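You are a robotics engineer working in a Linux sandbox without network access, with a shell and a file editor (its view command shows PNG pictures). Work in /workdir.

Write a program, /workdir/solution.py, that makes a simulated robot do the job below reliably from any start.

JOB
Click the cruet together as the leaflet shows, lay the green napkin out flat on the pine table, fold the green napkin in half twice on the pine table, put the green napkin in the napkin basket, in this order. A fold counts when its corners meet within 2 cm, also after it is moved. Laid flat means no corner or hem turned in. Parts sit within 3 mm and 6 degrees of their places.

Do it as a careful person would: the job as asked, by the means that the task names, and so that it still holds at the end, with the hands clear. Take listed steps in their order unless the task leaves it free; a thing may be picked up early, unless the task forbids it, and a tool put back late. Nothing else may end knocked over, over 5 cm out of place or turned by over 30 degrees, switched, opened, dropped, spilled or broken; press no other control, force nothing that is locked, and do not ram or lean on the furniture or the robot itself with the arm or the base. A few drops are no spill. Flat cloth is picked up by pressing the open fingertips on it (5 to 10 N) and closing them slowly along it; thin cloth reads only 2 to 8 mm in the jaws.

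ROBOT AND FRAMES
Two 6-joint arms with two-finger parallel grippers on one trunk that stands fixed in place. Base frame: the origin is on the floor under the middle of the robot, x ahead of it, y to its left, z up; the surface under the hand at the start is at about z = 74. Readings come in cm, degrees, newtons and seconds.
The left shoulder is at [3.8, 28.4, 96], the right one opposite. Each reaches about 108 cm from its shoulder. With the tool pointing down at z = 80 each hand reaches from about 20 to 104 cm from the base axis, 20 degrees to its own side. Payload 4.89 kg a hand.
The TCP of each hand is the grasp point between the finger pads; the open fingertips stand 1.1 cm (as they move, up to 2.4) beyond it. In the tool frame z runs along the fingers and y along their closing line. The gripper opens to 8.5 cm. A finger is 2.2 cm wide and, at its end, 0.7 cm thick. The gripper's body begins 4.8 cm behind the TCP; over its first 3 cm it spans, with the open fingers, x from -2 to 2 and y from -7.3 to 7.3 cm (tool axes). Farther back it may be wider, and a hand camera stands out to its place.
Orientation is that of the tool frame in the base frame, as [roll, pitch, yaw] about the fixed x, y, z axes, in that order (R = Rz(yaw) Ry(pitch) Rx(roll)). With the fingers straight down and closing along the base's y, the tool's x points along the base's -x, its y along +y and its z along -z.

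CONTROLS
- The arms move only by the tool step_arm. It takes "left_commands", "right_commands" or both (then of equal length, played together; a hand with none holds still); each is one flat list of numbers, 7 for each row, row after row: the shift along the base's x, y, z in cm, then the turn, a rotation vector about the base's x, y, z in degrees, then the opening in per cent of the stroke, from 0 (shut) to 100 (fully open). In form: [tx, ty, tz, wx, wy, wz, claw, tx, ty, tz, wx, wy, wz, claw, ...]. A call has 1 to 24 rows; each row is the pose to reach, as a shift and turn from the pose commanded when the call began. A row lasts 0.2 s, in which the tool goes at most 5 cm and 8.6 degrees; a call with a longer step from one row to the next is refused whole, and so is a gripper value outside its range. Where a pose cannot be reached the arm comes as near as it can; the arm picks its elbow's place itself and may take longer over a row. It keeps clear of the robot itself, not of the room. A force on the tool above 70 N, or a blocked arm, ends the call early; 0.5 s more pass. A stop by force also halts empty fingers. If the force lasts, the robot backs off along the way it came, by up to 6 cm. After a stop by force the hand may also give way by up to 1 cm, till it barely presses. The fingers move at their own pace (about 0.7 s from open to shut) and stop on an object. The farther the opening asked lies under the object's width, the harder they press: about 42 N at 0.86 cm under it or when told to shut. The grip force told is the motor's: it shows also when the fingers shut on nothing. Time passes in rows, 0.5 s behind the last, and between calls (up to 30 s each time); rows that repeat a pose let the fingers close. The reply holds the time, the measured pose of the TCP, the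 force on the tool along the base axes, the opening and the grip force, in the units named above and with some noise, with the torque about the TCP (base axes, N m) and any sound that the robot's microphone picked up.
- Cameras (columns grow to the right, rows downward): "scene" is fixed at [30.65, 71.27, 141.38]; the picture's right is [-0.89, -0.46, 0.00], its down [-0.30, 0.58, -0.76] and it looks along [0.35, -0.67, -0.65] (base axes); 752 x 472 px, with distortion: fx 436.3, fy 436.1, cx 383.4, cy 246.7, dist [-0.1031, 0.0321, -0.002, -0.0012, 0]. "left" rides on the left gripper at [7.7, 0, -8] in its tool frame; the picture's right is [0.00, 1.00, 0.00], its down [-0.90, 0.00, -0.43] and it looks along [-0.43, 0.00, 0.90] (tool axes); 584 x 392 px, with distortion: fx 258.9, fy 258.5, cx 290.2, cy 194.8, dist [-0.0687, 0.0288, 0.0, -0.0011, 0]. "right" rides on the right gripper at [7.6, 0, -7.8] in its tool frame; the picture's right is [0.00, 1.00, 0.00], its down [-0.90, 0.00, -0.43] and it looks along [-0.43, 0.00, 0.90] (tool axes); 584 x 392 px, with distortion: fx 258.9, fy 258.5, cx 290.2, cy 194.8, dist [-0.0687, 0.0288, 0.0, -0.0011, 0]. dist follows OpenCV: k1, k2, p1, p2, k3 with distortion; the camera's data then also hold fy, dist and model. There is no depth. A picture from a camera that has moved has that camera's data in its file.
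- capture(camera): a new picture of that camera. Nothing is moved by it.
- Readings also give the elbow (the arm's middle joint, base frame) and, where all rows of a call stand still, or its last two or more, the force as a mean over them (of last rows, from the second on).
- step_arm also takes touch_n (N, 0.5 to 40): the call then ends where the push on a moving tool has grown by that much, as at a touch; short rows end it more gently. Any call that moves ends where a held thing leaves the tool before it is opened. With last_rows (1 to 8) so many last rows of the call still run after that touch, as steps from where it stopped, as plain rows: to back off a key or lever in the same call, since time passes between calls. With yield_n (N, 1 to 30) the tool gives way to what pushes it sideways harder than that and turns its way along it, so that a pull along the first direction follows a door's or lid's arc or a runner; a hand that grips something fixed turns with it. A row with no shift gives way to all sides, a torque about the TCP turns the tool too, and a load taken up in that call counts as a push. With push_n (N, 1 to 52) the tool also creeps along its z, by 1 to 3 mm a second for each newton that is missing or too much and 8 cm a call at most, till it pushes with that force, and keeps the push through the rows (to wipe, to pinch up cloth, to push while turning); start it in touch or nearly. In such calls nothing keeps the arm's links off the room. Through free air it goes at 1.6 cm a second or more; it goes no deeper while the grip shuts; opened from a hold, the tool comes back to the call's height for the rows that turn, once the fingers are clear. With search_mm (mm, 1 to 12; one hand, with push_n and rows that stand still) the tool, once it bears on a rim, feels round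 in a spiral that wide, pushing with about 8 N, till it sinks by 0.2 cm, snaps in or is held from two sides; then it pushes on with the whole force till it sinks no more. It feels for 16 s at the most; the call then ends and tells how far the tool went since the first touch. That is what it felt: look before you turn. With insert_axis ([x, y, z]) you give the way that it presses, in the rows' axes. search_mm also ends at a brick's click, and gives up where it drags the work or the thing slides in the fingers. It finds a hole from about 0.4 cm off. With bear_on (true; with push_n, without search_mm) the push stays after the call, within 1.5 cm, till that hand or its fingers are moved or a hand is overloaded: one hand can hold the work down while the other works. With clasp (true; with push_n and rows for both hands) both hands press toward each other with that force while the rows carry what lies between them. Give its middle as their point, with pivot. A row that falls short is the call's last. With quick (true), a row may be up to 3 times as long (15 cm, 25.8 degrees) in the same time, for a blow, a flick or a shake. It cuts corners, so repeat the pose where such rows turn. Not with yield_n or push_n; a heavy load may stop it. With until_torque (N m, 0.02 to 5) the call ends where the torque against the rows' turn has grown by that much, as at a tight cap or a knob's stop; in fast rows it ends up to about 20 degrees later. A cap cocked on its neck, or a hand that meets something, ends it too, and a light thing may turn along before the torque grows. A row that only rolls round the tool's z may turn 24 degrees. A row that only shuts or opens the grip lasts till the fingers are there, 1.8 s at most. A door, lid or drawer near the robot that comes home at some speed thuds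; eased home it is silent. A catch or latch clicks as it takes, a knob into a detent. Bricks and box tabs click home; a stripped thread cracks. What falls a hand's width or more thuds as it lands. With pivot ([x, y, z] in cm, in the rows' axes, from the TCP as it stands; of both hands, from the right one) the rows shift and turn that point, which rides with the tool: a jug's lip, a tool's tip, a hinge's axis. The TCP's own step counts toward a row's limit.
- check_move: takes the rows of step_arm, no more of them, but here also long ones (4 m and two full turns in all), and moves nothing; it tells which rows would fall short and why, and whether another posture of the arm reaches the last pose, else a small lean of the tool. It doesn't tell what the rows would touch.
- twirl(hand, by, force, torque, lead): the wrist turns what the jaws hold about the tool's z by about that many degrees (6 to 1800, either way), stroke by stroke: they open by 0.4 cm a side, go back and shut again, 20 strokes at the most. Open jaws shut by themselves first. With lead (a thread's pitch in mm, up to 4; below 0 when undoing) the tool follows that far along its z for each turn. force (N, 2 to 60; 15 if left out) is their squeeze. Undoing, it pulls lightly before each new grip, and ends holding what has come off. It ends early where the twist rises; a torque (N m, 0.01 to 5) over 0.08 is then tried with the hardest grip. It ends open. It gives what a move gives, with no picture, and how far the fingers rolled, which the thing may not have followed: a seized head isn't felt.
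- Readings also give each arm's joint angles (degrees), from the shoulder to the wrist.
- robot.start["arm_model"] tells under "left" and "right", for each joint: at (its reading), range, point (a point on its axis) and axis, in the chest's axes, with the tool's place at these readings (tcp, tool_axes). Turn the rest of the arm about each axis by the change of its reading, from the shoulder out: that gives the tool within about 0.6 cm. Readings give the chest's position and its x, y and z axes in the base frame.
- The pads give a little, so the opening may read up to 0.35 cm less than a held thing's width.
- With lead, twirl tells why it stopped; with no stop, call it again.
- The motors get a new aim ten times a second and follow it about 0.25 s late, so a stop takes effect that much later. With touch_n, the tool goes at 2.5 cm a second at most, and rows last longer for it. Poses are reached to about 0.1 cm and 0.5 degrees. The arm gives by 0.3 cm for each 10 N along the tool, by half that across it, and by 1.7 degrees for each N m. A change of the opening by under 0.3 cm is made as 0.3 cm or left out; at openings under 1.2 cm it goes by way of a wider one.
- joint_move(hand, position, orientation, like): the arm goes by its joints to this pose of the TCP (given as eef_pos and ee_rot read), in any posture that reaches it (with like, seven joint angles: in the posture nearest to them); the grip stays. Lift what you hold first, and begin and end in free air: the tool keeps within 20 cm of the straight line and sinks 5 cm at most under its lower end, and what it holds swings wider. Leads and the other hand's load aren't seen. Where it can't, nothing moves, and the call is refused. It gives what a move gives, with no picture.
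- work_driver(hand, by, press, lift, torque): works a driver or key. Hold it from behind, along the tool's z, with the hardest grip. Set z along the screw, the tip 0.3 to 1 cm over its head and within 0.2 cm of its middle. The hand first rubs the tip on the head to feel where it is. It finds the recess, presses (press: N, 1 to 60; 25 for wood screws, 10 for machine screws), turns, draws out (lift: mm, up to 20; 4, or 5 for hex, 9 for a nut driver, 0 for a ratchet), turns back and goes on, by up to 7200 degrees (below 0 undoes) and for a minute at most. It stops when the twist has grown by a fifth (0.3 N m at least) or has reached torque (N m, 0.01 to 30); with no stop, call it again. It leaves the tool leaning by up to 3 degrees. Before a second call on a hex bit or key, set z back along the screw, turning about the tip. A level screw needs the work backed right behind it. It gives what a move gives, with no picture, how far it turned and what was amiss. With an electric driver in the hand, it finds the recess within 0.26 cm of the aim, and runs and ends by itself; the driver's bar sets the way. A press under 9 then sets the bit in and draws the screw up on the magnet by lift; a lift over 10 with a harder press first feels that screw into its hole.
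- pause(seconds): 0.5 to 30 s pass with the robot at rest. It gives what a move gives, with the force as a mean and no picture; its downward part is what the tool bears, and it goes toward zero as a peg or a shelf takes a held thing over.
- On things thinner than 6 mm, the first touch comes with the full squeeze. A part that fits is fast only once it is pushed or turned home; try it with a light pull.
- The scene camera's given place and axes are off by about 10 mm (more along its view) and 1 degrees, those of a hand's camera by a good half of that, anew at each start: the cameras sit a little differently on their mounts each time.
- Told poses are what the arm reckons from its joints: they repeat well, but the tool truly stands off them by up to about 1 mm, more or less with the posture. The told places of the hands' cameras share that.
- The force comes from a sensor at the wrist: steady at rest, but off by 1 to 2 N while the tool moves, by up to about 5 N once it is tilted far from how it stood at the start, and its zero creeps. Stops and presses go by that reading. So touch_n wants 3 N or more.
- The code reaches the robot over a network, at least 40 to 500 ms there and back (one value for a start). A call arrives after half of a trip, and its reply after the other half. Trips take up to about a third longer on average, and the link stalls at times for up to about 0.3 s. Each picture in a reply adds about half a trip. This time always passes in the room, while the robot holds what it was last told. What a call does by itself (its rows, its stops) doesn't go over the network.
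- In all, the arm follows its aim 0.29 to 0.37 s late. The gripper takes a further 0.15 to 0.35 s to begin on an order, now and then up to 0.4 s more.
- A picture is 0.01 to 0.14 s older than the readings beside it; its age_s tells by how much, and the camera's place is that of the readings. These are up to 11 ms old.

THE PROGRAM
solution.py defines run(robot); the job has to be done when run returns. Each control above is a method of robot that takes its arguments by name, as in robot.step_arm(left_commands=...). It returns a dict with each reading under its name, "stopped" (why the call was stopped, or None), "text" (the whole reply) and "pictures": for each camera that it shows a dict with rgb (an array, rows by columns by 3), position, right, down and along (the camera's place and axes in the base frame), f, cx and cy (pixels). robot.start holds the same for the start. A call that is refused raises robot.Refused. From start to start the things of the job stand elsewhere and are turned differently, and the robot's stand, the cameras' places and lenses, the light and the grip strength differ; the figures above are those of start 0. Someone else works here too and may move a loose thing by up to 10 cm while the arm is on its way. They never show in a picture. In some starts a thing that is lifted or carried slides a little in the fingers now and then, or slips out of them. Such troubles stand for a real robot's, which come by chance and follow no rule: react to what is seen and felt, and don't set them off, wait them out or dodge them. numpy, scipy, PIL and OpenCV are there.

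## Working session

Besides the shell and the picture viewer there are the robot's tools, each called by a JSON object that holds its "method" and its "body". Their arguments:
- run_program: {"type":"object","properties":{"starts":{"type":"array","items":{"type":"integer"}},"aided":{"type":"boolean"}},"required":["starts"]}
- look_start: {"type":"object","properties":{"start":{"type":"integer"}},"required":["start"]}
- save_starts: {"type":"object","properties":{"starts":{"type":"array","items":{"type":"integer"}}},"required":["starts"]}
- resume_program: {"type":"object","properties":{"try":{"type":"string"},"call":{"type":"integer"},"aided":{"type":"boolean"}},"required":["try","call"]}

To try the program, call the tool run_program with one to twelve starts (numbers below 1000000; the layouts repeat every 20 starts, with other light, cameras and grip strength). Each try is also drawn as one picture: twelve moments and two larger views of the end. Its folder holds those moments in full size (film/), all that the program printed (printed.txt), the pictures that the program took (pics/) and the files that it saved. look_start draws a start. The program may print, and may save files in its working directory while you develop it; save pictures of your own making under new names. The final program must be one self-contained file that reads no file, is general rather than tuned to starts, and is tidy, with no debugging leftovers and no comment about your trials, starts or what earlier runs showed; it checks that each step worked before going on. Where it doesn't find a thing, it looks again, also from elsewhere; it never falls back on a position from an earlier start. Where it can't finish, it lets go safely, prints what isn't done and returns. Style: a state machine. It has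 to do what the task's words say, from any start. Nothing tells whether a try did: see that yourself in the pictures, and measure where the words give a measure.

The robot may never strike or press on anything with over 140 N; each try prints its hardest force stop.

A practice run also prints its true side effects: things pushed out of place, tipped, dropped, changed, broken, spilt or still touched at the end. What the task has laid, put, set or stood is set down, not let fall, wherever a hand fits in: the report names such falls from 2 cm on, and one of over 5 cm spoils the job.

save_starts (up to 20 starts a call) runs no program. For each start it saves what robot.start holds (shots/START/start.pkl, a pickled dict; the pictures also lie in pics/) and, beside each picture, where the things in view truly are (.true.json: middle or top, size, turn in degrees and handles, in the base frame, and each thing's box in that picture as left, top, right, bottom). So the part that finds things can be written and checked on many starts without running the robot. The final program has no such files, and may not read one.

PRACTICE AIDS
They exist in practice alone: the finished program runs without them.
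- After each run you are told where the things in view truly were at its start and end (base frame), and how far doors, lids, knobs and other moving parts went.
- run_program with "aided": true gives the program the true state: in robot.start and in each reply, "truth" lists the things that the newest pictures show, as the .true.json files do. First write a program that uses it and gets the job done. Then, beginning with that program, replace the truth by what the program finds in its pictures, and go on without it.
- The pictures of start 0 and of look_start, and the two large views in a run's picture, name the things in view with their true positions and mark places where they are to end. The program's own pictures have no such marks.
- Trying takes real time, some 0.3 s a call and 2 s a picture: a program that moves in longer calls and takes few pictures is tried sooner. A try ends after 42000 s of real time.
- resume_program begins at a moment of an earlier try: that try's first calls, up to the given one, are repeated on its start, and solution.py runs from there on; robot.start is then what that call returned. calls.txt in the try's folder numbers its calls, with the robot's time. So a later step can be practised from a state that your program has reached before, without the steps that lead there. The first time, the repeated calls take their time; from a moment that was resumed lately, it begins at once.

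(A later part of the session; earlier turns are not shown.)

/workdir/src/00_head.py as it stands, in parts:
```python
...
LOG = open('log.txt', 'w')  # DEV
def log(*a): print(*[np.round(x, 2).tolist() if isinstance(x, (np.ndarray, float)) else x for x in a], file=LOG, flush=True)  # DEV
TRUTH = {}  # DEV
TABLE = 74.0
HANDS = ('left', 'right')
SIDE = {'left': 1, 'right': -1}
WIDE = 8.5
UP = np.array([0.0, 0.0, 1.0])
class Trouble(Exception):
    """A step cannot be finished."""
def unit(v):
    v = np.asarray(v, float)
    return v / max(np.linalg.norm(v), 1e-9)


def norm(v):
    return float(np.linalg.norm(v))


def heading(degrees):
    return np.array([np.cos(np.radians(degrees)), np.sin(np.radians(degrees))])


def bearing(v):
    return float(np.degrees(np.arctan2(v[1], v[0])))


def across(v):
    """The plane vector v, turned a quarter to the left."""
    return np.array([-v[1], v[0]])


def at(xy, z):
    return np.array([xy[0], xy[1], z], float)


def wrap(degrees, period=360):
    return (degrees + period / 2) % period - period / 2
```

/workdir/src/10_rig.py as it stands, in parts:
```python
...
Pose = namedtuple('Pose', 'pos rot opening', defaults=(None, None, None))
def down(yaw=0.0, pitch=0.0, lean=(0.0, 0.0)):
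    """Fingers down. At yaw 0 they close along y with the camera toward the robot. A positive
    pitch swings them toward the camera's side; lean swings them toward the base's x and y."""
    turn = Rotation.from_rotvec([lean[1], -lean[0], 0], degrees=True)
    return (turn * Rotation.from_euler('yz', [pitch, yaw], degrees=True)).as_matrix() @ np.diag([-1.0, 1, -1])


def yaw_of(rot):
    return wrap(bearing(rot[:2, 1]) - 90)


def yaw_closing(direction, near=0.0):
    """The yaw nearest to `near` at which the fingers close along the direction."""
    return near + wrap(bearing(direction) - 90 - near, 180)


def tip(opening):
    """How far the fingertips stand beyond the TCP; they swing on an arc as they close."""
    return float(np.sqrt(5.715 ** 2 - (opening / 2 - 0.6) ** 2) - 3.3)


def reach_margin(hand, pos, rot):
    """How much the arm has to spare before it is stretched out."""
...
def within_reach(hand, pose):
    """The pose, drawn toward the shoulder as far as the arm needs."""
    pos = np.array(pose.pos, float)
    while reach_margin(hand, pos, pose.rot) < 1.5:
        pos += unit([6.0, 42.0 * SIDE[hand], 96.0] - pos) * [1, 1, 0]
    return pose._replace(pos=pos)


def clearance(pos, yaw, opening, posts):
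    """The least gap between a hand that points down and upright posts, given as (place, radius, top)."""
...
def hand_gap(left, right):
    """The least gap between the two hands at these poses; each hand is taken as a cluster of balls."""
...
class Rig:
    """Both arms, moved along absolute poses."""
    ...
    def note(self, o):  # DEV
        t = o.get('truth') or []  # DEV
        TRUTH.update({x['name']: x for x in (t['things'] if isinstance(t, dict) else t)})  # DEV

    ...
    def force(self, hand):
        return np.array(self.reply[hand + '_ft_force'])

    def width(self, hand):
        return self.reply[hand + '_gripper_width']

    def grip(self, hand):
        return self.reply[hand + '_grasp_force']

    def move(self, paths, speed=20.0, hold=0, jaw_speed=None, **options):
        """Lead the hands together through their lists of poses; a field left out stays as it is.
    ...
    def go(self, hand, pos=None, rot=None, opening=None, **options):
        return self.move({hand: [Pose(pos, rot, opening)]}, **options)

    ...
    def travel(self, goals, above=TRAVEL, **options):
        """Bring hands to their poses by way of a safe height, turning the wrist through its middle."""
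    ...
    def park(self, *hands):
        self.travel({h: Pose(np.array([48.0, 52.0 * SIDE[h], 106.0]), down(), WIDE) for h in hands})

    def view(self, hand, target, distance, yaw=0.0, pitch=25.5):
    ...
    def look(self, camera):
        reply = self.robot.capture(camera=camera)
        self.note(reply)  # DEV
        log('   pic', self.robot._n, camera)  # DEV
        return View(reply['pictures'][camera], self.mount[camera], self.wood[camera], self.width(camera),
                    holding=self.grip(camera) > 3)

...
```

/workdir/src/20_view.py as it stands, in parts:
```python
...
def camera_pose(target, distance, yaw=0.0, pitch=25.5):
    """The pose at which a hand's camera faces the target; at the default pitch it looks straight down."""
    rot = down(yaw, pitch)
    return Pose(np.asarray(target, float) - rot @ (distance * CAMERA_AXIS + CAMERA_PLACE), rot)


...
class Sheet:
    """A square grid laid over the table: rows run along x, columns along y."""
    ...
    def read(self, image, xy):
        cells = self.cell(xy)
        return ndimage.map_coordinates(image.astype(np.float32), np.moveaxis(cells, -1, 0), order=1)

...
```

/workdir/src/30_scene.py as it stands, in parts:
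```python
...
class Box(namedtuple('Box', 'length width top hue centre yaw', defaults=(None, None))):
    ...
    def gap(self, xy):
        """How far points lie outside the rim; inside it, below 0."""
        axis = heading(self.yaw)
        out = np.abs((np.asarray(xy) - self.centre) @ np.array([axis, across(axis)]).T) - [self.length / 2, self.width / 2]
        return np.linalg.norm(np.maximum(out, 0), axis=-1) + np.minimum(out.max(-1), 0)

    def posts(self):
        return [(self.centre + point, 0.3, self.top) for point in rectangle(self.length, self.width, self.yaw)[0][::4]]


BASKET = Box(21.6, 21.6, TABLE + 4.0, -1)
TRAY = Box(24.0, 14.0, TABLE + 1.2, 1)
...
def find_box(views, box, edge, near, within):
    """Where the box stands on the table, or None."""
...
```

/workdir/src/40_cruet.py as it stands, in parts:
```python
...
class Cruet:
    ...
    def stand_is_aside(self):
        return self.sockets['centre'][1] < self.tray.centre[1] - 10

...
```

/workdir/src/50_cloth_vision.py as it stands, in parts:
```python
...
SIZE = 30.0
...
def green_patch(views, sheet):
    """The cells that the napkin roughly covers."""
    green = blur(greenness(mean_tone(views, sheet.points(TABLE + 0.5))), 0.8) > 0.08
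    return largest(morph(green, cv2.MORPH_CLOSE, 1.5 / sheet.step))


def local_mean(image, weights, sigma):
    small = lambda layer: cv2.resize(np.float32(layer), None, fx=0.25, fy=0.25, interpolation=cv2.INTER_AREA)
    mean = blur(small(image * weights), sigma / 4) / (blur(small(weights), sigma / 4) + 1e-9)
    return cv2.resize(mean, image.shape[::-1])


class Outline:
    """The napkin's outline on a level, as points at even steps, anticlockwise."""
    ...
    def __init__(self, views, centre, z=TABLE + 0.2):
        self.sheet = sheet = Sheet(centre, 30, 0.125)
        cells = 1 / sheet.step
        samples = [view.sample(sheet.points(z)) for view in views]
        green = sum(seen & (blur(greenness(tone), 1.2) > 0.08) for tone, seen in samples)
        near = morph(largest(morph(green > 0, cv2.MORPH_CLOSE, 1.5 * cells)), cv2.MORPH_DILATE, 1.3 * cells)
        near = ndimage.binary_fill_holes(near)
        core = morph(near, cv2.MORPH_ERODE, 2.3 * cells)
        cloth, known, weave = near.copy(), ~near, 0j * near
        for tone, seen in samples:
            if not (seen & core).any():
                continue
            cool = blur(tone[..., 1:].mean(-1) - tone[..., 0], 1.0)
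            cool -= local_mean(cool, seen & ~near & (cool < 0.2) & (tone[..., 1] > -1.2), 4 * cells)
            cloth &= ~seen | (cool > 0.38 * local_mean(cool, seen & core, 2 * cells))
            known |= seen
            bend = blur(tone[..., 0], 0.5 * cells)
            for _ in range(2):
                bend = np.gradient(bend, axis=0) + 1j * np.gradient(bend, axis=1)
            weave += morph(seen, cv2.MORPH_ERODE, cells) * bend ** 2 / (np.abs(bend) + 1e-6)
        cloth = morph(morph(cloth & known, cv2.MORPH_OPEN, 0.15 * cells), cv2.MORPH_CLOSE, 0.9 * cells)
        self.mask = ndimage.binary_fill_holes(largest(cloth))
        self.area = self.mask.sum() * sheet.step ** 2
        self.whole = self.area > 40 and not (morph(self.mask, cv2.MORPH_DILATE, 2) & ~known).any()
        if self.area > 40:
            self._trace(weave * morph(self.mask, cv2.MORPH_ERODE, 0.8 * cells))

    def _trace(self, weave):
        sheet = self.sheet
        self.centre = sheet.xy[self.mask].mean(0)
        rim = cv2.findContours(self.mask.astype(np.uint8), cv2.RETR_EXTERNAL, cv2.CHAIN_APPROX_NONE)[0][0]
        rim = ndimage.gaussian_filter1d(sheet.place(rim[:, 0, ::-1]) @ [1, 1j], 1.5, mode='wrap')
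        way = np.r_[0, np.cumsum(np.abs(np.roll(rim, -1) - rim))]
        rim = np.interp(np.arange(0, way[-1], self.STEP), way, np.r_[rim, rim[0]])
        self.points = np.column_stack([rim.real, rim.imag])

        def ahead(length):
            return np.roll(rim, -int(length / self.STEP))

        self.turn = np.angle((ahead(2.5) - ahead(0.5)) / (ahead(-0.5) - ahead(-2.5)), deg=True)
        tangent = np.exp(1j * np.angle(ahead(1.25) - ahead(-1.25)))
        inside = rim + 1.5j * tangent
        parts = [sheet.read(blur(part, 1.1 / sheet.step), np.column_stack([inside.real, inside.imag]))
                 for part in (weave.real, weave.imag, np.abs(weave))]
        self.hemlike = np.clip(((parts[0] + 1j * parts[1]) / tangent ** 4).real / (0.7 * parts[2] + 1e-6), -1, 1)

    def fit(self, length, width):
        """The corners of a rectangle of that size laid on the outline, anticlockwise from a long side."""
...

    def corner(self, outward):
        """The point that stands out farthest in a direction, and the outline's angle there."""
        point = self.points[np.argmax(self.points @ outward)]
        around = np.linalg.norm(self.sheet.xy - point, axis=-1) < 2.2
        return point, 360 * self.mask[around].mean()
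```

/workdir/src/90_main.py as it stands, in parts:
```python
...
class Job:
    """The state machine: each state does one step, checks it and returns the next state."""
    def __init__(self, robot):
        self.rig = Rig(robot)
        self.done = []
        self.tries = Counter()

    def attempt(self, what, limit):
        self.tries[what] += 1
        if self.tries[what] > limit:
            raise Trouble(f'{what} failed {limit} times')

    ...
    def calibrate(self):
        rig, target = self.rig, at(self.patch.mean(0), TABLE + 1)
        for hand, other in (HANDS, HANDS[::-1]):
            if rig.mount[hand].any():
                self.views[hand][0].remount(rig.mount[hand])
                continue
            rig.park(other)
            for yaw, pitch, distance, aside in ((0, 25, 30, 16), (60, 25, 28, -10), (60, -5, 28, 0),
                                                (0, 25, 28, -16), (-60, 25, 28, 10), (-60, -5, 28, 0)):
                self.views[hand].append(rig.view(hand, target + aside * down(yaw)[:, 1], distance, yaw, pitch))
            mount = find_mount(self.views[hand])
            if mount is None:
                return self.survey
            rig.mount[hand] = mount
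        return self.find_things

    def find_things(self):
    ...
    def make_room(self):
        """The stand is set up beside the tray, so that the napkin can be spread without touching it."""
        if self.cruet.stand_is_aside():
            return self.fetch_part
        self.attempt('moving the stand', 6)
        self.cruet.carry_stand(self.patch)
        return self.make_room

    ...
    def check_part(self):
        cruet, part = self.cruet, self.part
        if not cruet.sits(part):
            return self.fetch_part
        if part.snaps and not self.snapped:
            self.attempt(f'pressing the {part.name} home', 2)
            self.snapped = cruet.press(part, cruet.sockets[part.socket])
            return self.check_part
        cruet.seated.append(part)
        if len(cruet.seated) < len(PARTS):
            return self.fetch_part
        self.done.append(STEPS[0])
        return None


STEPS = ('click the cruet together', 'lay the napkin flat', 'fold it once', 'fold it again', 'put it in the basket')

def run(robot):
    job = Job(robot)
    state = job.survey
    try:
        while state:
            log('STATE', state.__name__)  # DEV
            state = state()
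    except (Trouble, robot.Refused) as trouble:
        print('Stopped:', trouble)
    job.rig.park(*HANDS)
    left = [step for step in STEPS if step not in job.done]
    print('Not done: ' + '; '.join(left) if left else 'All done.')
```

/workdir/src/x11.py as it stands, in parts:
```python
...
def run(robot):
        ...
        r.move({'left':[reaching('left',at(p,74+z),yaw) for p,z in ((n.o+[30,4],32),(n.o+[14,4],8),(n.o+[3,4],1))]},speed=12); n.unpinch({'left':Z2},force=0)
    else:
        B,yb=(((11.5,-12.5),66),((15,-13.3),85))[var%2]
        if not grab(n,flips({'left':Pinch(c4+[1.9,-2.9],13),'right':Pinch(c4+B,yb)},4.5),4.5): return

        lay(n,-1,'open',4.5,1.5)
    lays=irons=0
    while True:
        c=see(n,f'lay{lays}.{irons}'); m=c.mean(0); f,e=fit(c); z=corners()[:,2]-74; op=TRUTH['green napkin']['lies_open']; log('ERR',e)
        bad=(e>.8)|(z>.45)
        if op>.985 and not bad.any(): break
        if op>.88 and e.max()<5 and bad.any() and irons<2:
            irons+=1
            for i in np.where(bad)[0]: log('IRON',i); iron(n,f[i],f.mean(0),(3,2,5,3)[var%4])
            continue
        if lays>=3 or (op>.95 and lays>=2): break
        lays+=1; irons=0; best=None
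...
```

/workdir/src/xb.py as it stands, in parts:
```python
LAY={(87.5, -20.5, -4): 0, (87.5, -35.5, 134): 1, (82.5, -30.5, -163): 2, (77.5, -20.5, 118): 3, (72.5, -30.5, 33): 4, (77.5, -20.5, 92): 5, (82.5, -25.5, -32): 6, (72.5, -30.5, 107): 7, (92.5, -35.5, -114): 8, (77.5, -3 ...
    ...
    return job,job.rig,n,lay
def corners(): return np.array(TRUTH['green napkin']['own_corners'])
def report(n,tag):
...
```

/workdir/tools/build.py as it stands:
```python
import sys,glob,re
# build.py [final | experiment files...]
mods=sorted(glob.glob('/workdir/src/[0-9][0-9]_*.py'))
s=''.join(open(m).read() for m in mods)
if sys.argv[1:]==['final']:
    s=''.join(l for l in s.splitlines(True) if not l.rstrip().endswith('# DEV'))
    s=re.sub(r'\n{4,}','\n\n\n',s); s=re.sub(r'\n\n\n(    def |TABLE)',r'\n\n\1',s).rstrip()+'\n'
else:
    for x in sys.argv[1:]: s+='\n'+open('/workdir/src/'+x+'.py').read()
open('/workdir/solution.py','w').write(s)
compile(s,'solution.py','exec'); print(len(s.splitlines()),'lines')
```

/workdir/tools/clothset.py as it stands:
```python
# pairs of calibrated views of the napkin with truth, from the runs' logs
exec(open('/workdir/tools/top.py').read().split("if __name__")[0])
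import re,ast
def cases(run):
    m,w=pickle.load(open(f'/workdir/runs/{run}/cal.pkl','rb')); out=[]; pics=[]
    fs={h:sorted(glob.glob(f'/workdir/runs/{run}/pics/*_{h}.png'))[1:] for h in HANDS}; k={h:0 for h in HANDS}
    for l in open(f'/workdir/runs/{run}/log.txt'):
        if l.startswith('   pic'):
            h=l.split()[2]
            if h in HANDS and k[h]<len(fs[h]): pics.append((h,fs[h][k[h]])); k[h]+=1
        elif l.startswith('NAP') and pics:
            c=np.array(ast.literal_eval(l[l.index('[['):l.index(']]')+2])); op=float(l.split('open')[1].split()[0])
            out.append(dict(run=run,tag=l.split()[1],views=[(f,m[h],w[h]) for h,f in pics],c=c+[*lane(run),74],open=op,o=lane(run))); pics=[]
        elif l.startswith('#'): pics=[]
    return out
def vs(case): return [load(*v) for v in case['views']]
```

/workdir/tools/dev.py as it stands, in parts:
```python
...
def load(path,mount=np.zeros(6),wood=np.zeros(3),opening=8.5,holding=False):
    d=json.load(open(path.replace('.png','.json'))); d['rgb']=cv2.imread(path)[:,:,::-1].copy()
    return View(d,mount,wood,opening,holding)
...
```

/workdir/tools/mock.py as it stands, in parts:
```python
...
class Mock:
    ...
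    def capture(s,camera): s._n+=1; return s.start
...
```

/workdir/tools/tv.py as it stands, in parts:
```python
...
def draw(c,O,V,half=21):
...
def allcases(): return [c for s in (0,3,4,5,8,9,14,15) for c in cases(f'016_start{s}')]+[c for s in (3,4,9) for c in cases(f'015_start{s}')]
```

```bash
cd /workdir && cp src/60_cloth.py src/old_60_cloth.txt && cat > src/60_cloth.py <<'E'


# ---------------------------------------------------------------- hands on cloth

# still: the way from the point to the finger that stays where it is while the other one closes, or zero.
Pinch = namedtuple('Pinch', 'point yaw span still', defaults=(4.5, np.zeros(2)))


def tips_offset(rot, opening):
    """From the TCP to the middle of the fingertips, at the height of their lowest edge."""
    return tip(opening) * rot[:, 2] - 1.1 * abs(rot[2, 0]) * UP


def reaching(hand, point, yaw, lean=(0.0, 0.0), opening=None, level=False):
    """The pose with the fingertips at a point, leaning away from the shoulder as far as the arm needs.
    With level, it leans only so that both fingertips stay equally high."""
    outward = unit(point[:2] - [6.0, 42.0 * SIDE[hand]])
    if level:
        lean, outward = heading(yaw) * (heading(yaw) @ lean), heading(yaw) * np.sign(heading(yaw) @ outward)
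    for extra in range(0, 41, 2):
        rot = down(yaw, lean=lean + extra * outward)
        pose = Pose(point - tips_offset(rot, opening or 0.0), rot, opening)
        if reach_margin(hand, pose.pos, rot) > 1.5:
            break
    return pose


def lean_apart(hand, line):
    """Hands that stand one behind the other lean to their own sides, so that the arms can pass."""
    return np.array([0, -12 * SIDE[hand] * np.clip((abs(unit(line)[0]) - 0.8) / 0.15, 0, 1)])


def pinch_poses(pinches, height):
    line = sum(SIDE[h] * p.point for h, p in pinches.items()) * (len(pinches) == 2)
    return {h: reaching(h, at(p.point, height), p.yaw, lean_apart(h, line), p.span, level=True)
            for h, p in pinches.items()}


class Hands:
    """Pinches cloth with one hand or both, and carries it by the line between them."""

    def __init__(self, rig):
        self.rig = rig
        self.pinches = {}

    def holding(self):
        return [h for h in HANDS if 0.025 < self.rig.width(h) < 1.6 and self.rig.grip(h) > 10]

    def tips(self, hand):
        pos, rot, opening = self.rig.aim[hand]
        return pos + tips_offset(rot, opening)

    def come_over(self, pinches, floor):
        """Bring the fingertips over their points, the hands closing in from both sides."""
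        rig, middle = self.rig, np.mean([p.point for p in pinches.values()], 0)
        rig.park(*(h for h in HANDS if h not in pinches))
        apart = {h: p._replace(point=p.point + 7 * unit(p.point - middle)) for h, p in pinches.items()}
        return (rig.travel(pinch_poses(apart, floor + 12), above=floor + 14, hold=0)
                or rig.move({h: [pose] for h, pose in pinch_poses(pinches, floor + 5).items()}, speed=14, hold=1))

    def take(self, pinches, force=7, floor=TABLE):
        """Press the open fingertips on the cloth and close them along it. Returns whether all hands hold it."""
        rig, self.pinches = self.rig, pinches
        todo = [] if self.come_over(pinches, floor) else list(pinches)
        for _ in range(3):
            if not todo:
                break
            poses = pinch_poses(self.pinches, floor + 0.8)
            rig.move({h: [poses[h]] for h in todo}, speed=2.5, touch_n=8)
            if max(self.tips(h)[2] for h in todo) > floor + 2.2:
                break
            rig.move({h: [Pose()] for h in todo}, hold=2, push_n=force)
            rig.move({h: [Pose(rig.aim[h].pos + at(p.still * (p.span - 0.55) / 2, 0), None, 0.55)]
                      for h, p in self.pinches.items() if h in todo}, jaw_speed=3.0, push_n=force)
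            rig.move({h: [Pose(opening=0.0)] for h in todo}, hold=1)
            rig.move({h: [Pose(rig.pos(h) + 0.8 * UP)] for h in todo}, speed=5, hold=2)
            log('PINCH', {h: rig.width(h) for h in todo})  # DEV
            todo = [h for h in todo if h not in self.holding()]
            if not todo:
                self.find_line()
                return True
            self.pinches = {h: p._replace(span=min(p.span + 0.5 * (h in todo), 8.0)) for h, p in self.pinches.items()}
            rig.move({h: [pose] for h, pose in pinch_poses(self.pinches, floor + 3).items() if h in todo}, speed=6, hold=2)
        self.let_go(list(pinches))
        return False

    def find_line(self):
        self.hands = self.holding()
        ends = np.array([self.tips(h) for h in self.hands])
        line = (ends[0] - ends[-1])[:2]
        self.centre, self.height, self.half = ends.mean(0)[:2], ends[0, 2] - TABLE, norm(line) / 2
        self.angle = wrap(bearing(line) - 90) + 90 if self.half else yaw_of(self.rig.aim[self.hands[0]].rot)
        self.turns = {h: wrap(yaw_of(self.rig.aim[h].rot) - self.angle + 90) - 90 for h in self.hands}

    def lead(self, stations, lean=(0.0, 0.0), **options):
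        """Move the held line through stations: its middle, its height over the table and its bearing.
        Returns whether it got there with the cloth still in all hands."""
        paths = {h: [] for h in self.hands}
        for centre, height, angle in stations:
            count = 1 + int(abs(angle - self.angle) / 15)
            for share in np.arange(1, count + 1) / count:
                middle, level, turn = (old + share * (np.asarray(new) - old) for old, new in
                                       ((self.centre, centre), (self.height, height), (self.angle, angle)))
                arm = self.half * heading(turn)
                for h in self.hands:
                    paths[h].append(reaching(h, at(middle + SIDE[h] * arm, TABLE + level), turn + self.turns[h],
                                             lean + lean_apart(h, arm)))
            self.centre, self.height, self.angle = np.asarray(centre, float), height, angle
        reason = self.rig.move(paths, **options)
        return self.holding() == self.hands and (not reason or 'touch_n' in options)

    def stretch(self, length):
        """Turn the fingers to close along the held line, and draw it just taut."""
        rig, here = self.rig, [(self.centre, self.height, self.angle)]
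        self.turns = dict.fromkeys(HANDS, -90.0)
        if not self.lead(here, hold=2):
            return False
        self.half = max(length / 2, self.half)
        held = self.lead(here, speed=1.5, touch_n=2.5)
        pull = (rig.force('right') - rig.force('left'))[:2] @ heading(self.angle) / 2
        self.half = norm(self.tips('left') - self.tips('right')) / 2 - 0.1 - 0.05 * max(pull, 0)
        log('STRETCH', 2 * self.half, pull)  # DEV
        return held

    def unpinch(self):
        """Set the fingertips down and open them outward along the line, which draws the pinched ridges flat."""
        rig = self.rig
        rig.move({h: [reaching(h, at(self.tips(h), TABLE + 0.5), yaw_of(rig.aim[h].rot), level=True)]
                  for h in self.hands}, speed=6)
        rig.move({h: [Pose()] for h in self.hands}, hold=1, push_n=4)
        spans = {h: self.pinches[h].span + 1.0 for h in self.hands}
        rig.move({h: [Pose(rig.aim[h].pos + at(SIDE[h] * heading(self.angle) * span / 2, 0), None, span)]
                  for h, span in spans.items()}, jaw_speed=3.0, hold=2, push_n=4)
        self.rise(self.hands)

    def let_go(self, hands, opening=2.0, onward=(0.0, 0.0)):
        self.rig.move({h: [Pose(opening=max(opening, self.rig.aim[h].opening))] for h in hands}, hold=2)
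        self.rise(hands, onward)

    def rise(self, hands, onward=(0.0, 0.0)):
        rig = self.rig
        rig.move({h: [Pose(rig.pos(h) + at(onward, 1.0)), within_reach(h, rig.aim[h]._replace(pos=rig.pos(h) + at(onward, 8)))]
                  for h in hands}, speed=10)
E
cat > src/70_napkin.py <<'E'


# ---------------------------------------------------------------- spreading and folding the napkin

AHEAD = np.array([1.0, 0.0])
LEFT = np.array([0.0, 1.0])


class Napkin:
    """Works on the napkin in the lane between the basket and the tray."""

    def __init__(self, rig, edge, basket, tray):
        self.rig, self.hands = rig, Hands(rig)
        self.edge, self.basket, self.tray = edge, basket, tray
        self.chance = np.random.default_rng(0)

    def lane(self, depth):
        """The middle of the lane, so far from the table's edge."""
        left = min(post[0][1] for post in self.basket.posts())
        right = max(post[0][1] for post in self.tray.posts())
        return np.array([self.edge + depth, max((left + right) / 2, left - 22)])

    def room(self, pose, opening):
        return clearance(pose.pos, yaw_of(pose.rot), opening, self.basket.posts() + self.tray.posts())

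    def see(self, target=None, z=TABLE + 0.2):
        """Look at the napkin with both hands, from further places where a part of it is hidden."""
        rig, views = self.rig, []
        target = self.lane(23) if target is None else target
        for shift, spread, distance in ((0, 12, 42), (-6, 20, 46), (6, 8, 46)):
            rig.travel({h: within_reach(h, camera_pose(at(target + [shift, spread * SIDE[h]], TABLE), distance, 0, 10))
                        ._replace(opening=WIDE) for h in HANDS})
            views += [rig.look(h) for h in HANDS]
            sheet = Sheet(target, 50, 0.4)
            patch = sheet.xy[green_patch(views, sheet)]
            if len(patch):
                self.outline = Outline(views, patch.mean(0), z)
                if self.outline.whole:
                    self.basket, self.tray = (find_box(views, box, self.edge, box.centre, 12) or box
                                              for box in (self.basket, self.tray))
                    report(self)  # DEV
                    return self.outline
        raise Trouble('the napkin is not to be found')

    def in_lane(self):
        points = self.outline.points
        return self.basket.gap(points).min() > -0.5 and self.tray.gap(points).min() > -0.5

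    # -- laying flat

    def hem_grips(self):
        """Pinches at both ends of the longest stretch of hem in view, at true corners if there are any."""
        outline = self.outline
        count, step = len(outline.points), outline.STEP
        corner = outline.cornerness()
        ends = sorted({*np.flatnonzero(corner), *range(0, count, 6)})
        hem, bends = (np.cumsum(np.tile(values, 2)) for values in (outline.hemlike * step, corner))
        luck = self.chance.uniform(0, 2, count)
        choices = []
        for i, j in product(ends, ends):
            last = i + (j - i) % count
            chord = norm(outline.points[i] - outline.points[j])
            if chord > 17 and (last - i) * step < 36:
                score = 0.5 * min(hem[last] - hem[i], SIZE) + 0.5 * min(chord, SIZE) + luck[i] + luck[j]
                choices.append((score + 8 * (corner[i] + corner[j]) - 12 * (bends[last - 14] - bends[i + 14]), i, j))
        for score, i, j in sorted(choices, reverse=True)[:150]:
            pinches = self.share_out(outline.grip_at(i, 1), outline.grip_at(j, -1))
            if pinches:
                log('GRIPS', score, corner[i], corner[j], [(p.point - self.lane(0)).round(1).tolist() + [round(p.yaw)] for p in pinches.values()])  # DEV
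                return pinches
        return None

    def share_out(self, *grips):
        """Give two grips (place and way along the hem) to the hands that reach them best, or return None."""
        best, least = None, np.inf
        for pair in permutations(grips):
            line = pair[0][0] - pair[1][0]
            turn = wrap(bearing(line) - 90)
            twists = [wrap(bearing(-SIDE[h] * way) - bearing(line)) for h, (_, way) in zip(HANDS, pair)]
            if abs(turn) > 105 or norm(line) < 13.4 or max(np.abs(twists)) > 70:
                continue
            pinches = {h: Pinch(np.maximum(point, [self.edge + 1.4 + 2 * abs(way[0]), -np.inf]), turn + twist,
                                still=way * (norm(line) > 18))
                       for h, (point, way), twist in zip(HANDS, pair, twists)}
            poses = pinch_poses(pinches, TABLE)
            lean = max(np.degrees(np.arccos(-pose.rot[2, 2].clip(-1, 1))) for pose in poses.values())
            if hand_gap(*poses.values()) > 0.3 and min(self.room(pose, pose.opening) for pose in poses.values()) > 0.3 \
                    and lean < 32 and lean + 0.2 * abs(turn) < least:
                best, least = pinches, lean + 0.2 * abs(turn)
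        return best

    def lay_out(self, pinches):
        """Hang the napkin from its hem and draw it over the table's edge, which smooths it."""
        hands = self.hands
        if not hands.take(pinches):
            return
        rise = [(hands.centre, 4, hands.angle), ((hands.centre + self.lane(12)) / 2, 24, hands.angle), (self.lane(8), 32, 90)]
        if hands.lead(rise, speed=18) and hands.stretch(SIZE - 3) and hands.lead(
                [(self.lane(-2.5), 31, 90), (self.lane(-2.5), 2.5, 90)], speed=20) and hands.lead(
                [(self.lane(3), 1.5, 90), (self.lane(35), 1, 90)], speed=12):
            hands.unpinch()
        else:
            self.trail()

    def trail(self):
        """Lay down in the lane whatever the hands still hold."""
        rig, hands = self.rig, self.hands
        held = hands.holding()
        log('TRAIL', held)  # DEV
        free = [h for h in hands.hands if h not in held]
        if free:
            rig.move({h: [Pose(rig.pos(h) + [0, 5 * SIDE[h], 5], None, 3.0)] for h in free})
            rig.park(*free)
        if held:
            hands.find_line()
            angle = 90 if hands.half else hands.angle
            hands.lead([(hands.centre, max(hands.height, 30), hands.angle), (self.lane(3), 32, angle)], speed=18)
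            if hands.holding():
                hands.lead([(self.lane(3), 24, angle), (self.lane(28), 3, angle), (self.lane(34), 1, angle)], speed=14)
            hands.let_go(held, 3.0)

    def shake_out(self):
        """Lift the napkin by its top layer so that its folds fall open, and lay it in the lane."""
        outline = self.outline
        places = outline.sheet.xy[::6, ::6][outline.depth[::6, ::6] > min(3, 0.7 * outline.depth.max())]
        places = places[(np.abs(self.basket.gap(places)) > 5) & (np.abs(self.tray.gap(places)) > 3.5)
                        & (places[:, 0] > self.edge + 2)]
        if not len(places):
            raise Trouble('the napkin lies where no hand can pinch it')
        point = places[self.chance.integers(len(places))]
        floor = TABLE + 0.5 * (self.basket.gap(point) < 0 or self.tray.gap(point) < 0)
        if self.hands.take({self.nearer_hand(point): Pinch(point, 0.0)}, 6, floor):
            self.trail()

    def nearer_hand(self, point):
        return 'left' if point[1] > 0 else 'right'

    def smooth(self, corners):
        """Sweep a fingertip outward just over both hems of these corners, to lay down what stands up there."""
        square = self.outline.fit(SIZE, SIZE)
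        for k in corners:
            ways = [unit(square[k] - square[other]) for other in (k - 1, (k + 1) % 4)]
            hand, yaw = self.nearer_hand(square[k]), yaw_closing(sum(ways))
            if self.hands.come_over({hand: Pinch(square[k] - 9 * ways[0], yaw, 0.0)}, TABLE):
                continue
            path = [reaching(hand, at(square[k] + length * along - 1.3 * beside, TABLE + height), yaw, level=True)
                    for along, beside in (ways, ways[::-1]) for length, height in ((-10, 3.5), (-10, 0.5), (1.5, 0.5), (1.5, 3.5))]
            if min(self.room(pose, 0.0) for pose in path) > 0.3:
                self.rig.move({hand: path}, speed=8)
            self.hands.rise([hand])

    # -- folding

    def fold_once(self):
        """Lift the napkin by its middle line and lay the hanging halves down together."""
        hands, corners = self.hands, self.outline.corners(SIZE, SIZE)[0]
        middles = sorted((self.outline.nearest((corners[k] + corners[k - 1]) / 2) for k in range(4)), key=lambda p: -p[1])
        ends = middles[0], middles[-1]
        line = unit(ends[0] - ends[1])
        pinches = {h: Pinch(end - 1.6 * SIDE[h] * line, bearing(line) - 90 - 90 * SIDE[h]) for h, end in zip(HANDS, ends)}
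        if not hands.take(pinches):
            return
        if hands.lead([(hands.centre, 15, hands.angle), (self.lane(2), 15, 90)], speed=12, hold=1) and hands.lead(
                [(self.lane(20), 1.5, 90), (self.lane(26), 1, 90)], speed=10):
            hands.let_go(HANDS, onward=VAR['on1'] * AHEAD)
        else:
            self.trail()

    def fold_again(self):
        """Gather both layers across the middle of the strip, lift it there and lay it down toward the basket."""
        hands, strip = self.hands, self.outline.fit(SIZE, SIZE / 2)
        middle = strip.mean(0)
        if not hands.take({'right': Pinch(middle, yaw_closing(strip[1] - strip[0]), VAR['span'])}, VAR['force']):
            return
        if VAR['shallow']:  # DEV
            self.rig.go('right', opening=1.5, hold=2); self.rig.shift('right', 1.2 * UP, speed=4); self.rig.go('right', opening=0.55, hold=2); self.rig.go('right', opening=0.0, hold=2); log('REGRIP', self.rig.width('right')); hands.find_line()  # DEV
        report(self, 'gathered')  # DEV
        start = self.lane(18) - 15 * LEFT
        if hands.lead([(hands.centre, 14, hands.angle), (start, 14, 0)], speed=10, hold=1) and report(self, 'hanging') and hands.lead(
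                [(start + 18 * LEFT, 2, 0), (start + 25 * LEFT, VAR['height'], 0)], -VAR['lean'] * LEFT, speed=10):
            hands.let_go(['right'], 2.5, VAR['on2'] * LEFT)
        else:
            self.trail()

    def stow(self):
        """Take the folded napkin at its crease and draw it over the rim into the basket."""
        hands, square = self.hands, self.outline.fit(SIZE / 2, SIZE / 2)
        crease = max(((square[k] + square[k - 1]) / 2 for k in range(4)), key=lambda point: point[1])
        out = unit(crease - square.mean(0))
        crease = self.outline.nearest(crease)
        outer, span, still = VAR['stow']
        if not hands.take({'left': Pinch(crease + (outer - span / 2) * out, bearing(out) - 90, span, still * out)}, VAR['force']):
            return
        report(self, 'gathered')  # DEV
        yaw = wrap(self.basket.yaw, 90)
        way, centre = heading(yaw + 90), self.basket.centre
        if hands.lead([(hands.centre - 5 * way, 8, hands.angle), (centre - 17 * way, 16, yaw)], speed=10, hold=1) and report(self, 'hanging') and hands.lead(
                [(centre - 9 * way, 7, yaw), (centre + 1 * way, 4.5, yaw), (centre + 5 * way, 1.7, yaw)], speed=8):
            hands.let_go(['left'], 2.0, 1.5 * way)
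        else:
            self.trail()


def report(n, tag=None):  # DEV
    if tag and TRUTH: n.rig.note(n.rig.robot.capture(camera='scene')); log('   pic', n.rig.robot._n, 'scene')  # DEV
    t = TRUTH.get('green napkin')  # DEV
    if t:  # DEV
        c = np.array(t['own_corners']); d = sorted(round(norm(p - q), 1) for p, q in combinations(c, 2))  # DEV
        log('NAP', tag or 'seen', (c - at(n.lane(0), TABLE)).round(1), 'top', round(t.get('top_z', 0) - 74, 1), 'open', t.get('lies_open'), 'd', d, 'lane', n.lane(0))  # DEV
    return True  # DEV
VAR = dict(on1=0, span=7.5, force=8, shallow=0, height=1, lean=0, on2=3, stow=(1, 5.5, -1))  # DEV
E
python3 - <<'E'
s=open('/workdir/src/50_cloth_vision.py').read()
a=s.index("    def corner(self, outward)")
s=s[:a]+'''    def corners(self, length, width):
        """The points that stand out farthest toward that rectangle's corners, and the outline's angles there."""
        ideal = self.fit(length, width)
        outward = [unit(ideal[k] - ideal[k - 1]) + unit(ideal[k] - ideal[k - 3]) for k in range(4)]
        points = self.points[np.argmax(self.points @ np.transpose(outward), axis=0)]
        return points, np.array([360 * self.mask[np.linalg.norm(self.sheet.xy - point, axis=-1) < 2.2].mean()
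                                 for point in points])

    def nearest(self, point):
        return self.points[np.argmin(np.linalg.norm(self.points - point, axis=1))]

    def cornerness(self):
        """At the outline's sharp bends, how much they look like the napkin's own corners; elsewhere 0."""
        legs = ndimage.uniform_filter1d(self.hemlike, 10, mode='wrap')
        woven = np.minimum(np.roll(legs, 10), np.roll(legs, -10)).clip(0, 1)
        turn = ndimage.gaussian_filter1d(self.turn, 2, mode='wrap')
        peaks = turn == ndimage.maximum_filter1d(turn, 17, mode='wrap')
        return peaks * ((turn - 35) / 40).clip(0, 1) * (0.3 + 0.7 * woven)

    def grip_at(self, index, sense):
        """Where to pinch next to a point of the outline, and the way from there along the hem."""
        start, first, last = (self.points[(index + sense * steps) % len(self.points)] for steps in (0, 4, 24))
        way = unit(last - first)
        inward = sense * across(way)
        for along, inside in sorted(product((3.2, 3.8, 4.4, 5.0), (1.2, 1.7, 2.2, 2.8)), key=sum):
            point = start + along * way + ((first - start) @ inward + inside) * inward
            if self.sheet.read(self.depth, np.array([point - 2.3 * way, point + 2.3 * way])).min() > 0.6:
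                break
        return point, way
'''
s=s.replace("        self.centre = sheet.xy[self.mask].mean(0)\n","        self.depth = ndimage.distance_transform_edt(self.mask) * sheet.step\n")
s+='''
    def flaws(self):
        """For a napkin that is nearly flat, its corners that are blunt or drawn in; otherwise None."""
        points, angles = self.corners(SIZE, SIZE)
        sides = np.linalg.norm(points - np.roll(points, 1, axis=0), axis=1)
        ideal = self.fit(*self.extent.clip(SIZE - 1.2, SIZE))
        off = np.linalg.norm(points - ideal, axis=1)
        log('FLAT?', round(self.area / 900, 3), self.extent, 'sides', sides, 'off', off, 'ang', angles.round())  # DEV
        if self.area < 0.89 * SIZE ** 2 or self.extent.min() < SIZE - 2.2 or sides.min() < SIZE - 5:
            return None
        short = np.minimum(sides, np.roll(sides, -1)) < SIZE - 2.1
        return list(np.flatnonzero((angles > 124) | (short & (off > 0.9))))

    def is_folded(self, length, width):
        """Whether it fills a rectangle of about that size and stands out nowhere."""
        ideal = self.fit(length, width)
        along = unit(ideal[1] - ideal[0])
        bounds = np.ptp(self.points @ np.array([along, across(along)]).T, axis=0)
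        filled = self.area / bounds.prod()
        log('FOLDED?', self.extent, bounds, filled)  # DEV
        return filled > 0.8 and (bounds < [length + 1.6, width + 1.6]).all() and (bounds > [length - 4, width - 4]).all()
'''
open('/workdir/src/50_cloth_vision.py','w').write(s)
s=open('/workdir/src/10_rig.py').read()
s=s.replace('''        self.travel({h: Pose(np.array([48.0, 52.0 * SIDE[h], 106.0]), down(), WIDE) for h in hands})
''','''        goals = {h: Pose(np.array([48.0, 52.0 * SIDE[h], 106.0]), down(), WIDE) for h in hands}
        goals = {h: goal for h, goal in goals.items() if norm(goal.pos - self.aim[h].pos) > 1}
        if goals:
            self.travel(goals, hold=0)
''')
open('/workdir/src/10_rig.py','w').write(s)
s=open('/workdir/src/90_main.py').read()
s=s.replace('''        if self.cruet.stand_is_aside():
            return self.fetch_part
''','''        if self.cruet.stand_is_aside():
            if SKIP: return self.begin_napkin  # DEV
            return self.fetch_part
''')
s=s.replace('''        self.done.append(STEPS[0])
        return None
''','''        return self.begin_napkin

    def begin_napkin(self):
        self.done = 1
        self.napkin = Napkin(self.rig, self.edge, self.basket, self.cruet.tray)
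        self.areas, self.smoothed = [], 0
        self.napkin.see()
        return self.check_flat

    def check_flat(self):
        self.done, napkin = 1, self.napkin
        flaws = napkin.outline.flaws() if napkin.in_lane() else None
        if flaws is not None and SKIP and len(self.areas) >= 4: flaws = []  # DEV
        if flaws is None or (flaws and self.smoothed):
            return self.lay_out
        if not flaws:
            self.done = 2
            return self.fold_once
        self.smoothed += 1
        napkin.smooth(flaws)
        napkin.see()
        return self.check_flat

    def lay_out(self):
        self.attempt('laying the napkin flat', 20)
        napkin = self.napkin
        self.areas.append(napkin.outline.area / SIZE ** 2)
        stuck = len(self.areas) > 2 and self.areas[-1] < min(0.65, max(self.areas[-3:-1]) + 0.03)
        pinches = napkin.hem_grips() if napkin.in_lane() and not stuck else None
        if pinches is None:
            return self.shake_out
        napkin.lay_out(pinches)
        self.smoothed = 0
        napkin.see()
        return self.check_flat

    def shake_out(self):
        self.attempt('shaking the napkin out', 8)
        self.done, self.areas = 1, []
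        self.napkin.shake_out()
        self.napkin.see()
        return self.check_flat

    def fold_once(self):
        self.attempt('folding the napkin', 6)
        self.napkin.fold_once()
        if not self.napkin.see().is_folded(SIZE, SIZE / 2):
            return self.check_flat
        self.done = 3
        return self.fold_again

    def fold_again(self):
        self.attempt('folding the napkin again', 8)
        self.napkin.fold_again()
        outline = self.napkin.see(z=TABLE + 0.5)
        if outline.is_folded(SIZE / 2, SIZE / 2) or (SKIP and outline.area < 330):
            self.done = 4
            return self.stow
        return self.fold_again if outline.is_folded(SIZE, SIZE / 2) else self.shake_out

    def stow(self):
        self.attempt('putting the napkin in the basket', 6)
        napkin = self.napkin
        napkin.stow()
        outline = napkin.see(napkin.basket.centre + [4, -4], TABLE + 1.0)
        if SKIP: outline.is_folded(SIZE / 2, SIZE / 2); return None  # DEV
        if not outline.is_folded(SIZE / 2, SIZE / 2):
            return self.shake_out
        if napkin.basket.gap(outline.points).max() > 0:
            return self.stow if napkin.in_lane() else self.shake_out
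        self.done = 5
        return None
''')
s=s.replace("self.done = []","self.done = 0").replace("left = [step for step in STEPS if step not in job.done]","left = STEPS[job.done:]")
s=s.replace("def run(robot):\n    job = Job(robot)","SKIP = 0  # DEV\ndef run(robot):\n    job = Job(robot)")
s=s.replace("            state = state()\n","            if SKIP and job.rig.reply['time'] > SKIP: break  # DEV\n            state = state()\n")
s=s.replace("            rig.mount[hand] = mount\n","            rig.mount[hand] = mount\n        __import__('pickle').dump((rig.mount, rig.wood), open('cal.pkl', 'wb'))  # DEV\n")
open('/workdir/src/90_main.py','w').write(s)
E
python3 - <<'E'
exec(open('/workdir/tools/tv.py').read())
C=allcases(); ims=[]
for c in [c for c in C if c['tag']=='start'][:3]+[c for c in C if c['tag'].startswith('lay') and c['open']<.9 and c['tag'][-1]=='0'][:17]:
    V=vs(c); N=Napkin(None,c['o'][0],BASKET._replace(centre=c['o']+[15,32],yaw=0),TRAY._replace(centre=c['o']+[16,-35],yaw=7)); O=N.outline=Outline(V,c['o']+[19,0]); im,px=draw(c,O,V)
    for h,p in (N.hem_grips() or {}).items():
        for s in (1,-1):
            q=p.point+s*2.6*heading(p.yaw+90); cv2.line(im,px(q+1.1*heading(p.yaw)),px(q-1.1*heading(p.yaw)),(255,0,255) if h=='left' else (255,80,0),4)
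    ims.append(im)
sheet(ims,5,s=.9)
E
```

```text
(no output)
```

View /workdir/v/a.png

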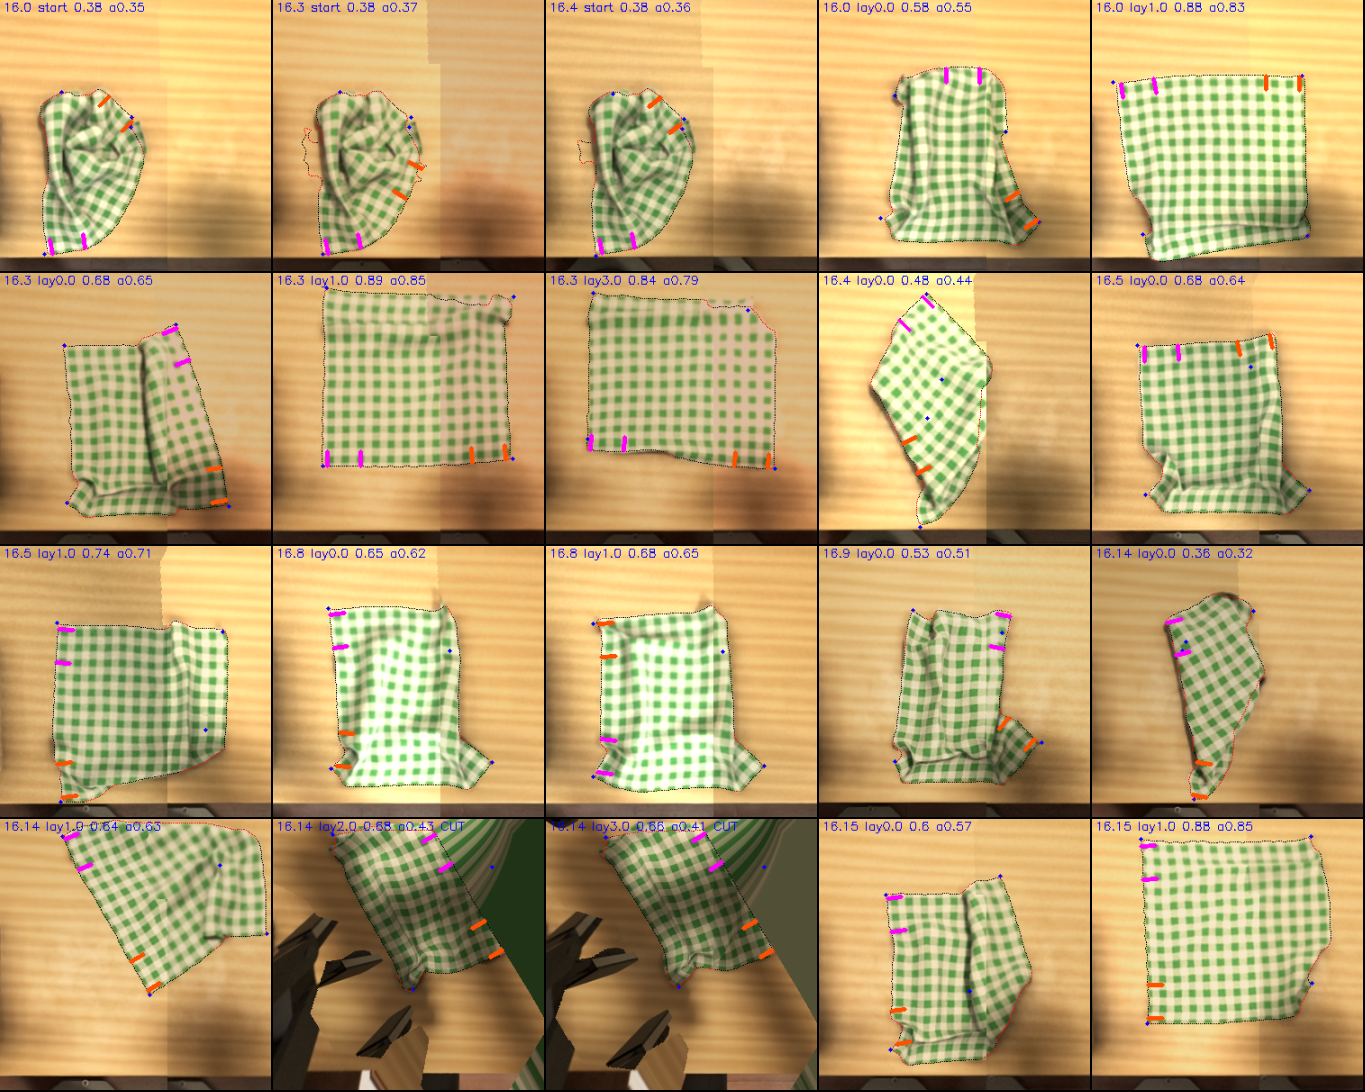

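```bash
cd /workdir && python3 - <<'E'
s=open('src/50_cloth_vision.py').read()
s=s.replace("seen & ~near & (cool < 0.2) & (tone[..., 1] > -1.2), 4 * cells)","seen & ~near & (np.abs(cool) < 0.16) & (tone[..., 1] > -1.2), 4 * cells, 0.01)")
s=s.replace("def local_mean(image, weights, sigma):","def local_mean(image, weights, sigma, spare=1e-9):").replace("sigma / 4) + 1e-9)","sigma / 4) + spare)")
open('src/50_cloth_vision.py','w').write(s)
s=open('src/70_napkin.py').read()
s=s.replace('''            chord = norm(outline.points[i] - outline.points[j])
            if chord > 17 and (last - i) * step < 36:
                score = 0.5 * min(hem[last] - hem[i], SIZE) + 0.5 * min(chord, SIZE) + luck[i] + luck[j]
''','''            chord, arc = norm(outline.points[i] - outline.points[j]), (last - i) * step
            if chord > 17 and arc < 36:
                score = 0.5 * (hem[last] - hem[i]) + 0.5 * chord - 1.5 * max(arc - SIZE, 0) + luck[i] + luck[j]
                score -= max(arc - 24, 0) * (1 - min(corner[i], corner[j]))
''')
open('src/70_napkin.py','w').write(s)
E
cat > tools/mock.py <<'E'
exec(open('/workdir/tools/tv.py').read())
import copy
os.makedirs('/tmp/m',exist_ok=True); os.chdir('/tmp/m')
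class Mock:
    Refused=ValueError
    def __init__(s):
        s.start=pickle.load(open('/workdir/shots/0/start.pkl','rb')); s.o={k:v for k,v in s.start.items()}; s._n=0; s.o['stopped']=None; s.o['text']=''; s.worst={}; s.lose=None
    def step_arm(s,**k):
        s._n+=1; s.o=dict(s.o); T=0
        for h in HANDS:
            if h+'_commands' in k:
                R=np.array(k[h+'_commands']).reshape(-1,7); assert len(R)<=24; T=len(R)*.2+.7
                assert np.linalg.norm(np.diff(np.vstack([np.zeros(3),R[:,:3]]),axis=0),axis=1).max()<=5
                p0=np.array(s.o[h+'_eef_pos']); r0=Rotation.from_euler('xyz',s.o[h+'_ee_rot'],degrees=True)
                for row in R:
                    p=p0+row[:3]; r=Rotation.from_rotvec(row[3:6],degrees=True)*r0; m=reach_margin(h,p,r.as_matrix())
                    if m<.3: s.worst[s._n,h]=(round(m,1),p.round(0).tolist())
                s.o[h+'_eef_pos']=p.round(2).tolist(); s.o[h+'_ee_rot']=r.as_euler('xyz',degrees=True).tolist()
                s.o[h+'_gripper_width']=max(round(row[6]*.085,2),.15); s.o[h+'_grasp_force']=30 if row[6]<1 else 0
                if s.lose==h and p[2]>100 and row[6]<1: s.o[h+'_gripper_width']=0; s.lose=None
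        s.o['time']=round(s.o['time']+T,1); return s.o
    def capture(s,camera): s._n+=1; return s.start
    def pause(s,seconds): return s.o
def shape(c,l,w,a=0):
    O=Outline.__new__(Outline); O.sheet=Sheet(c,30,.125); d=O.sheet.xy-c; O.mask=(abs(d@heading(a))<l/2)&(abs(d@heading(a+90))<w/2); O.area=l*w; O._trace(O.mask*np.exp(4j*np.radians(a))); return O
def moved(O,d):
    O=copy.deepcopy(O); O.points=O.points+d; O.sheet.xy=O.sheet.xy+d; O.sheet.corner=O.sheet.corner+d; return O
if __name__=='__main__':
  C=[c for c in allcases() if c['open']<.9 and c['tag'][-1] in 't0'][::2]; OS=[(Outline(vs(c),c['o']+[19,0]),c['o']) for c in C]
  for edge,by in ((51.5,17.5),(31.5,22.5),(46.5,32),(51.5,32),(36.5,16.3),(31.5,36)):
    m=Mock(); LOG=open('log.txt','w'); r=Rig(m); o=np.array([edge,by-32]); N=Napkin(r,edge,BASKET._replace(centre=o+[15,32],yaw=2),TRAY._replace(centre=o+[16,-35],yaw=7)); none=0
    def up(): r.travel({h:within_reach(h,camera_pose(at(N.lane(23)+[0,12*SIDE[h]],74),42,0,10))._replace(opening=WIDE) for h in HANDS})
    for k,(O,o0) in enumerate(OS):
        up(); N.outline=moved(O,o-o0); p=N.hem_grips(); m.lose={3:'left',4:'right'}.get(k)
        if p: N.lay_out(p)
        else: none+=1; N.shake_out()
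    t=m.o['time']; up(); N.outline=shape(N.lane(21),29.3,29.3,4); assert N.outline.flaws()==[]; N.smooth([0,1,2,3]); up(); N.fold_once(); up(); N.outline=shape(N.lane(19),14.5,29.3,3); N.fold_again(); up()
    N.outline=shape(N.lane(18)+[0,5],14.5,14.5,3); N.stow(); up(); N.outline=shape(N.basket.centre,14.5,14.5,3); N.shake_out(); up(); r.park(*HANDS)
    print(edge,by,m._n,'t/lay',round(t/len(OS)),'rest',round(m.o['time']-t),'none',none,m.worst); LOG.flush(); os.system("grep -E -B1 'CLOSE|Error|fell' log.txt | cut -c1-170 | head -8; grep -c TRAIL log.txt")
E
python3 tools/mock.py
```

```text
3
3
3
3
3
3
51.5 17.5 294 t/lay 38 rest 192 none 0 {}
31.5 22.5 294 t/lay 38 rest 188 none 0 {}
46.5 32 294 t/lay 38 rest 188 none 0 {}
51.5 32 294 t/lay 38 rest 189 none 0 {}
36.5 16.3 292 t/lay 38 rest 182 none 0 {}
31.5 36 294 t/lay 38 rest 186 none 0 {}
```

```bash
cd /workdir
head -1 src/xb.py > src/xl.py; cat >> src/xl.py <<'E'
def layout(): return LAY[(*TRUTH['pine table']['top'][:2],round(_yaw0))]
_begin=Job.begin_napkin; _cal=Job.calibrate
def calibrate(self):
    global _yaw0; _yaw0=TRUTH['cruet stand']['yaw']; return _cal(self)
def begin_napkin(self):
    VAR.update(variant(layout())); log('VAR',VAR); return _begin(self)
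Job.begin_napkin=begin_napkin; Job.calibrate=calibrate
_run=run
def run(robot):
    try: _run(robot)
    except Exception as e:
        import traceback; log(traceback.format_exc()); print('ERR',repr(e)[:200])
E
cat > src/x16.py <<'E'
SKIP=560
def variant(L):
    k=[0,3,4,5,7,8,9,14,15,16,18,19].index(L)
    return dict(on1=(0,2)[k%2],span=(7.5,8,6.5)[k%3],force=(8,8,10,6)[k%4] if k%3!=1 else 8,shallow=k in(2,7,9),height=(1,2.5)[k//2%2],lean=(0,15)[k//3%2],on2=(3,0,4)[k//4],
        stow=((1,5.5,-1),(.5,6,1),(-.8,6.5,0),(1.5,6.5,0))[(k+k//4)%4])
E
python3 tools/build.py xl x16
```

```text
1604 lines
```

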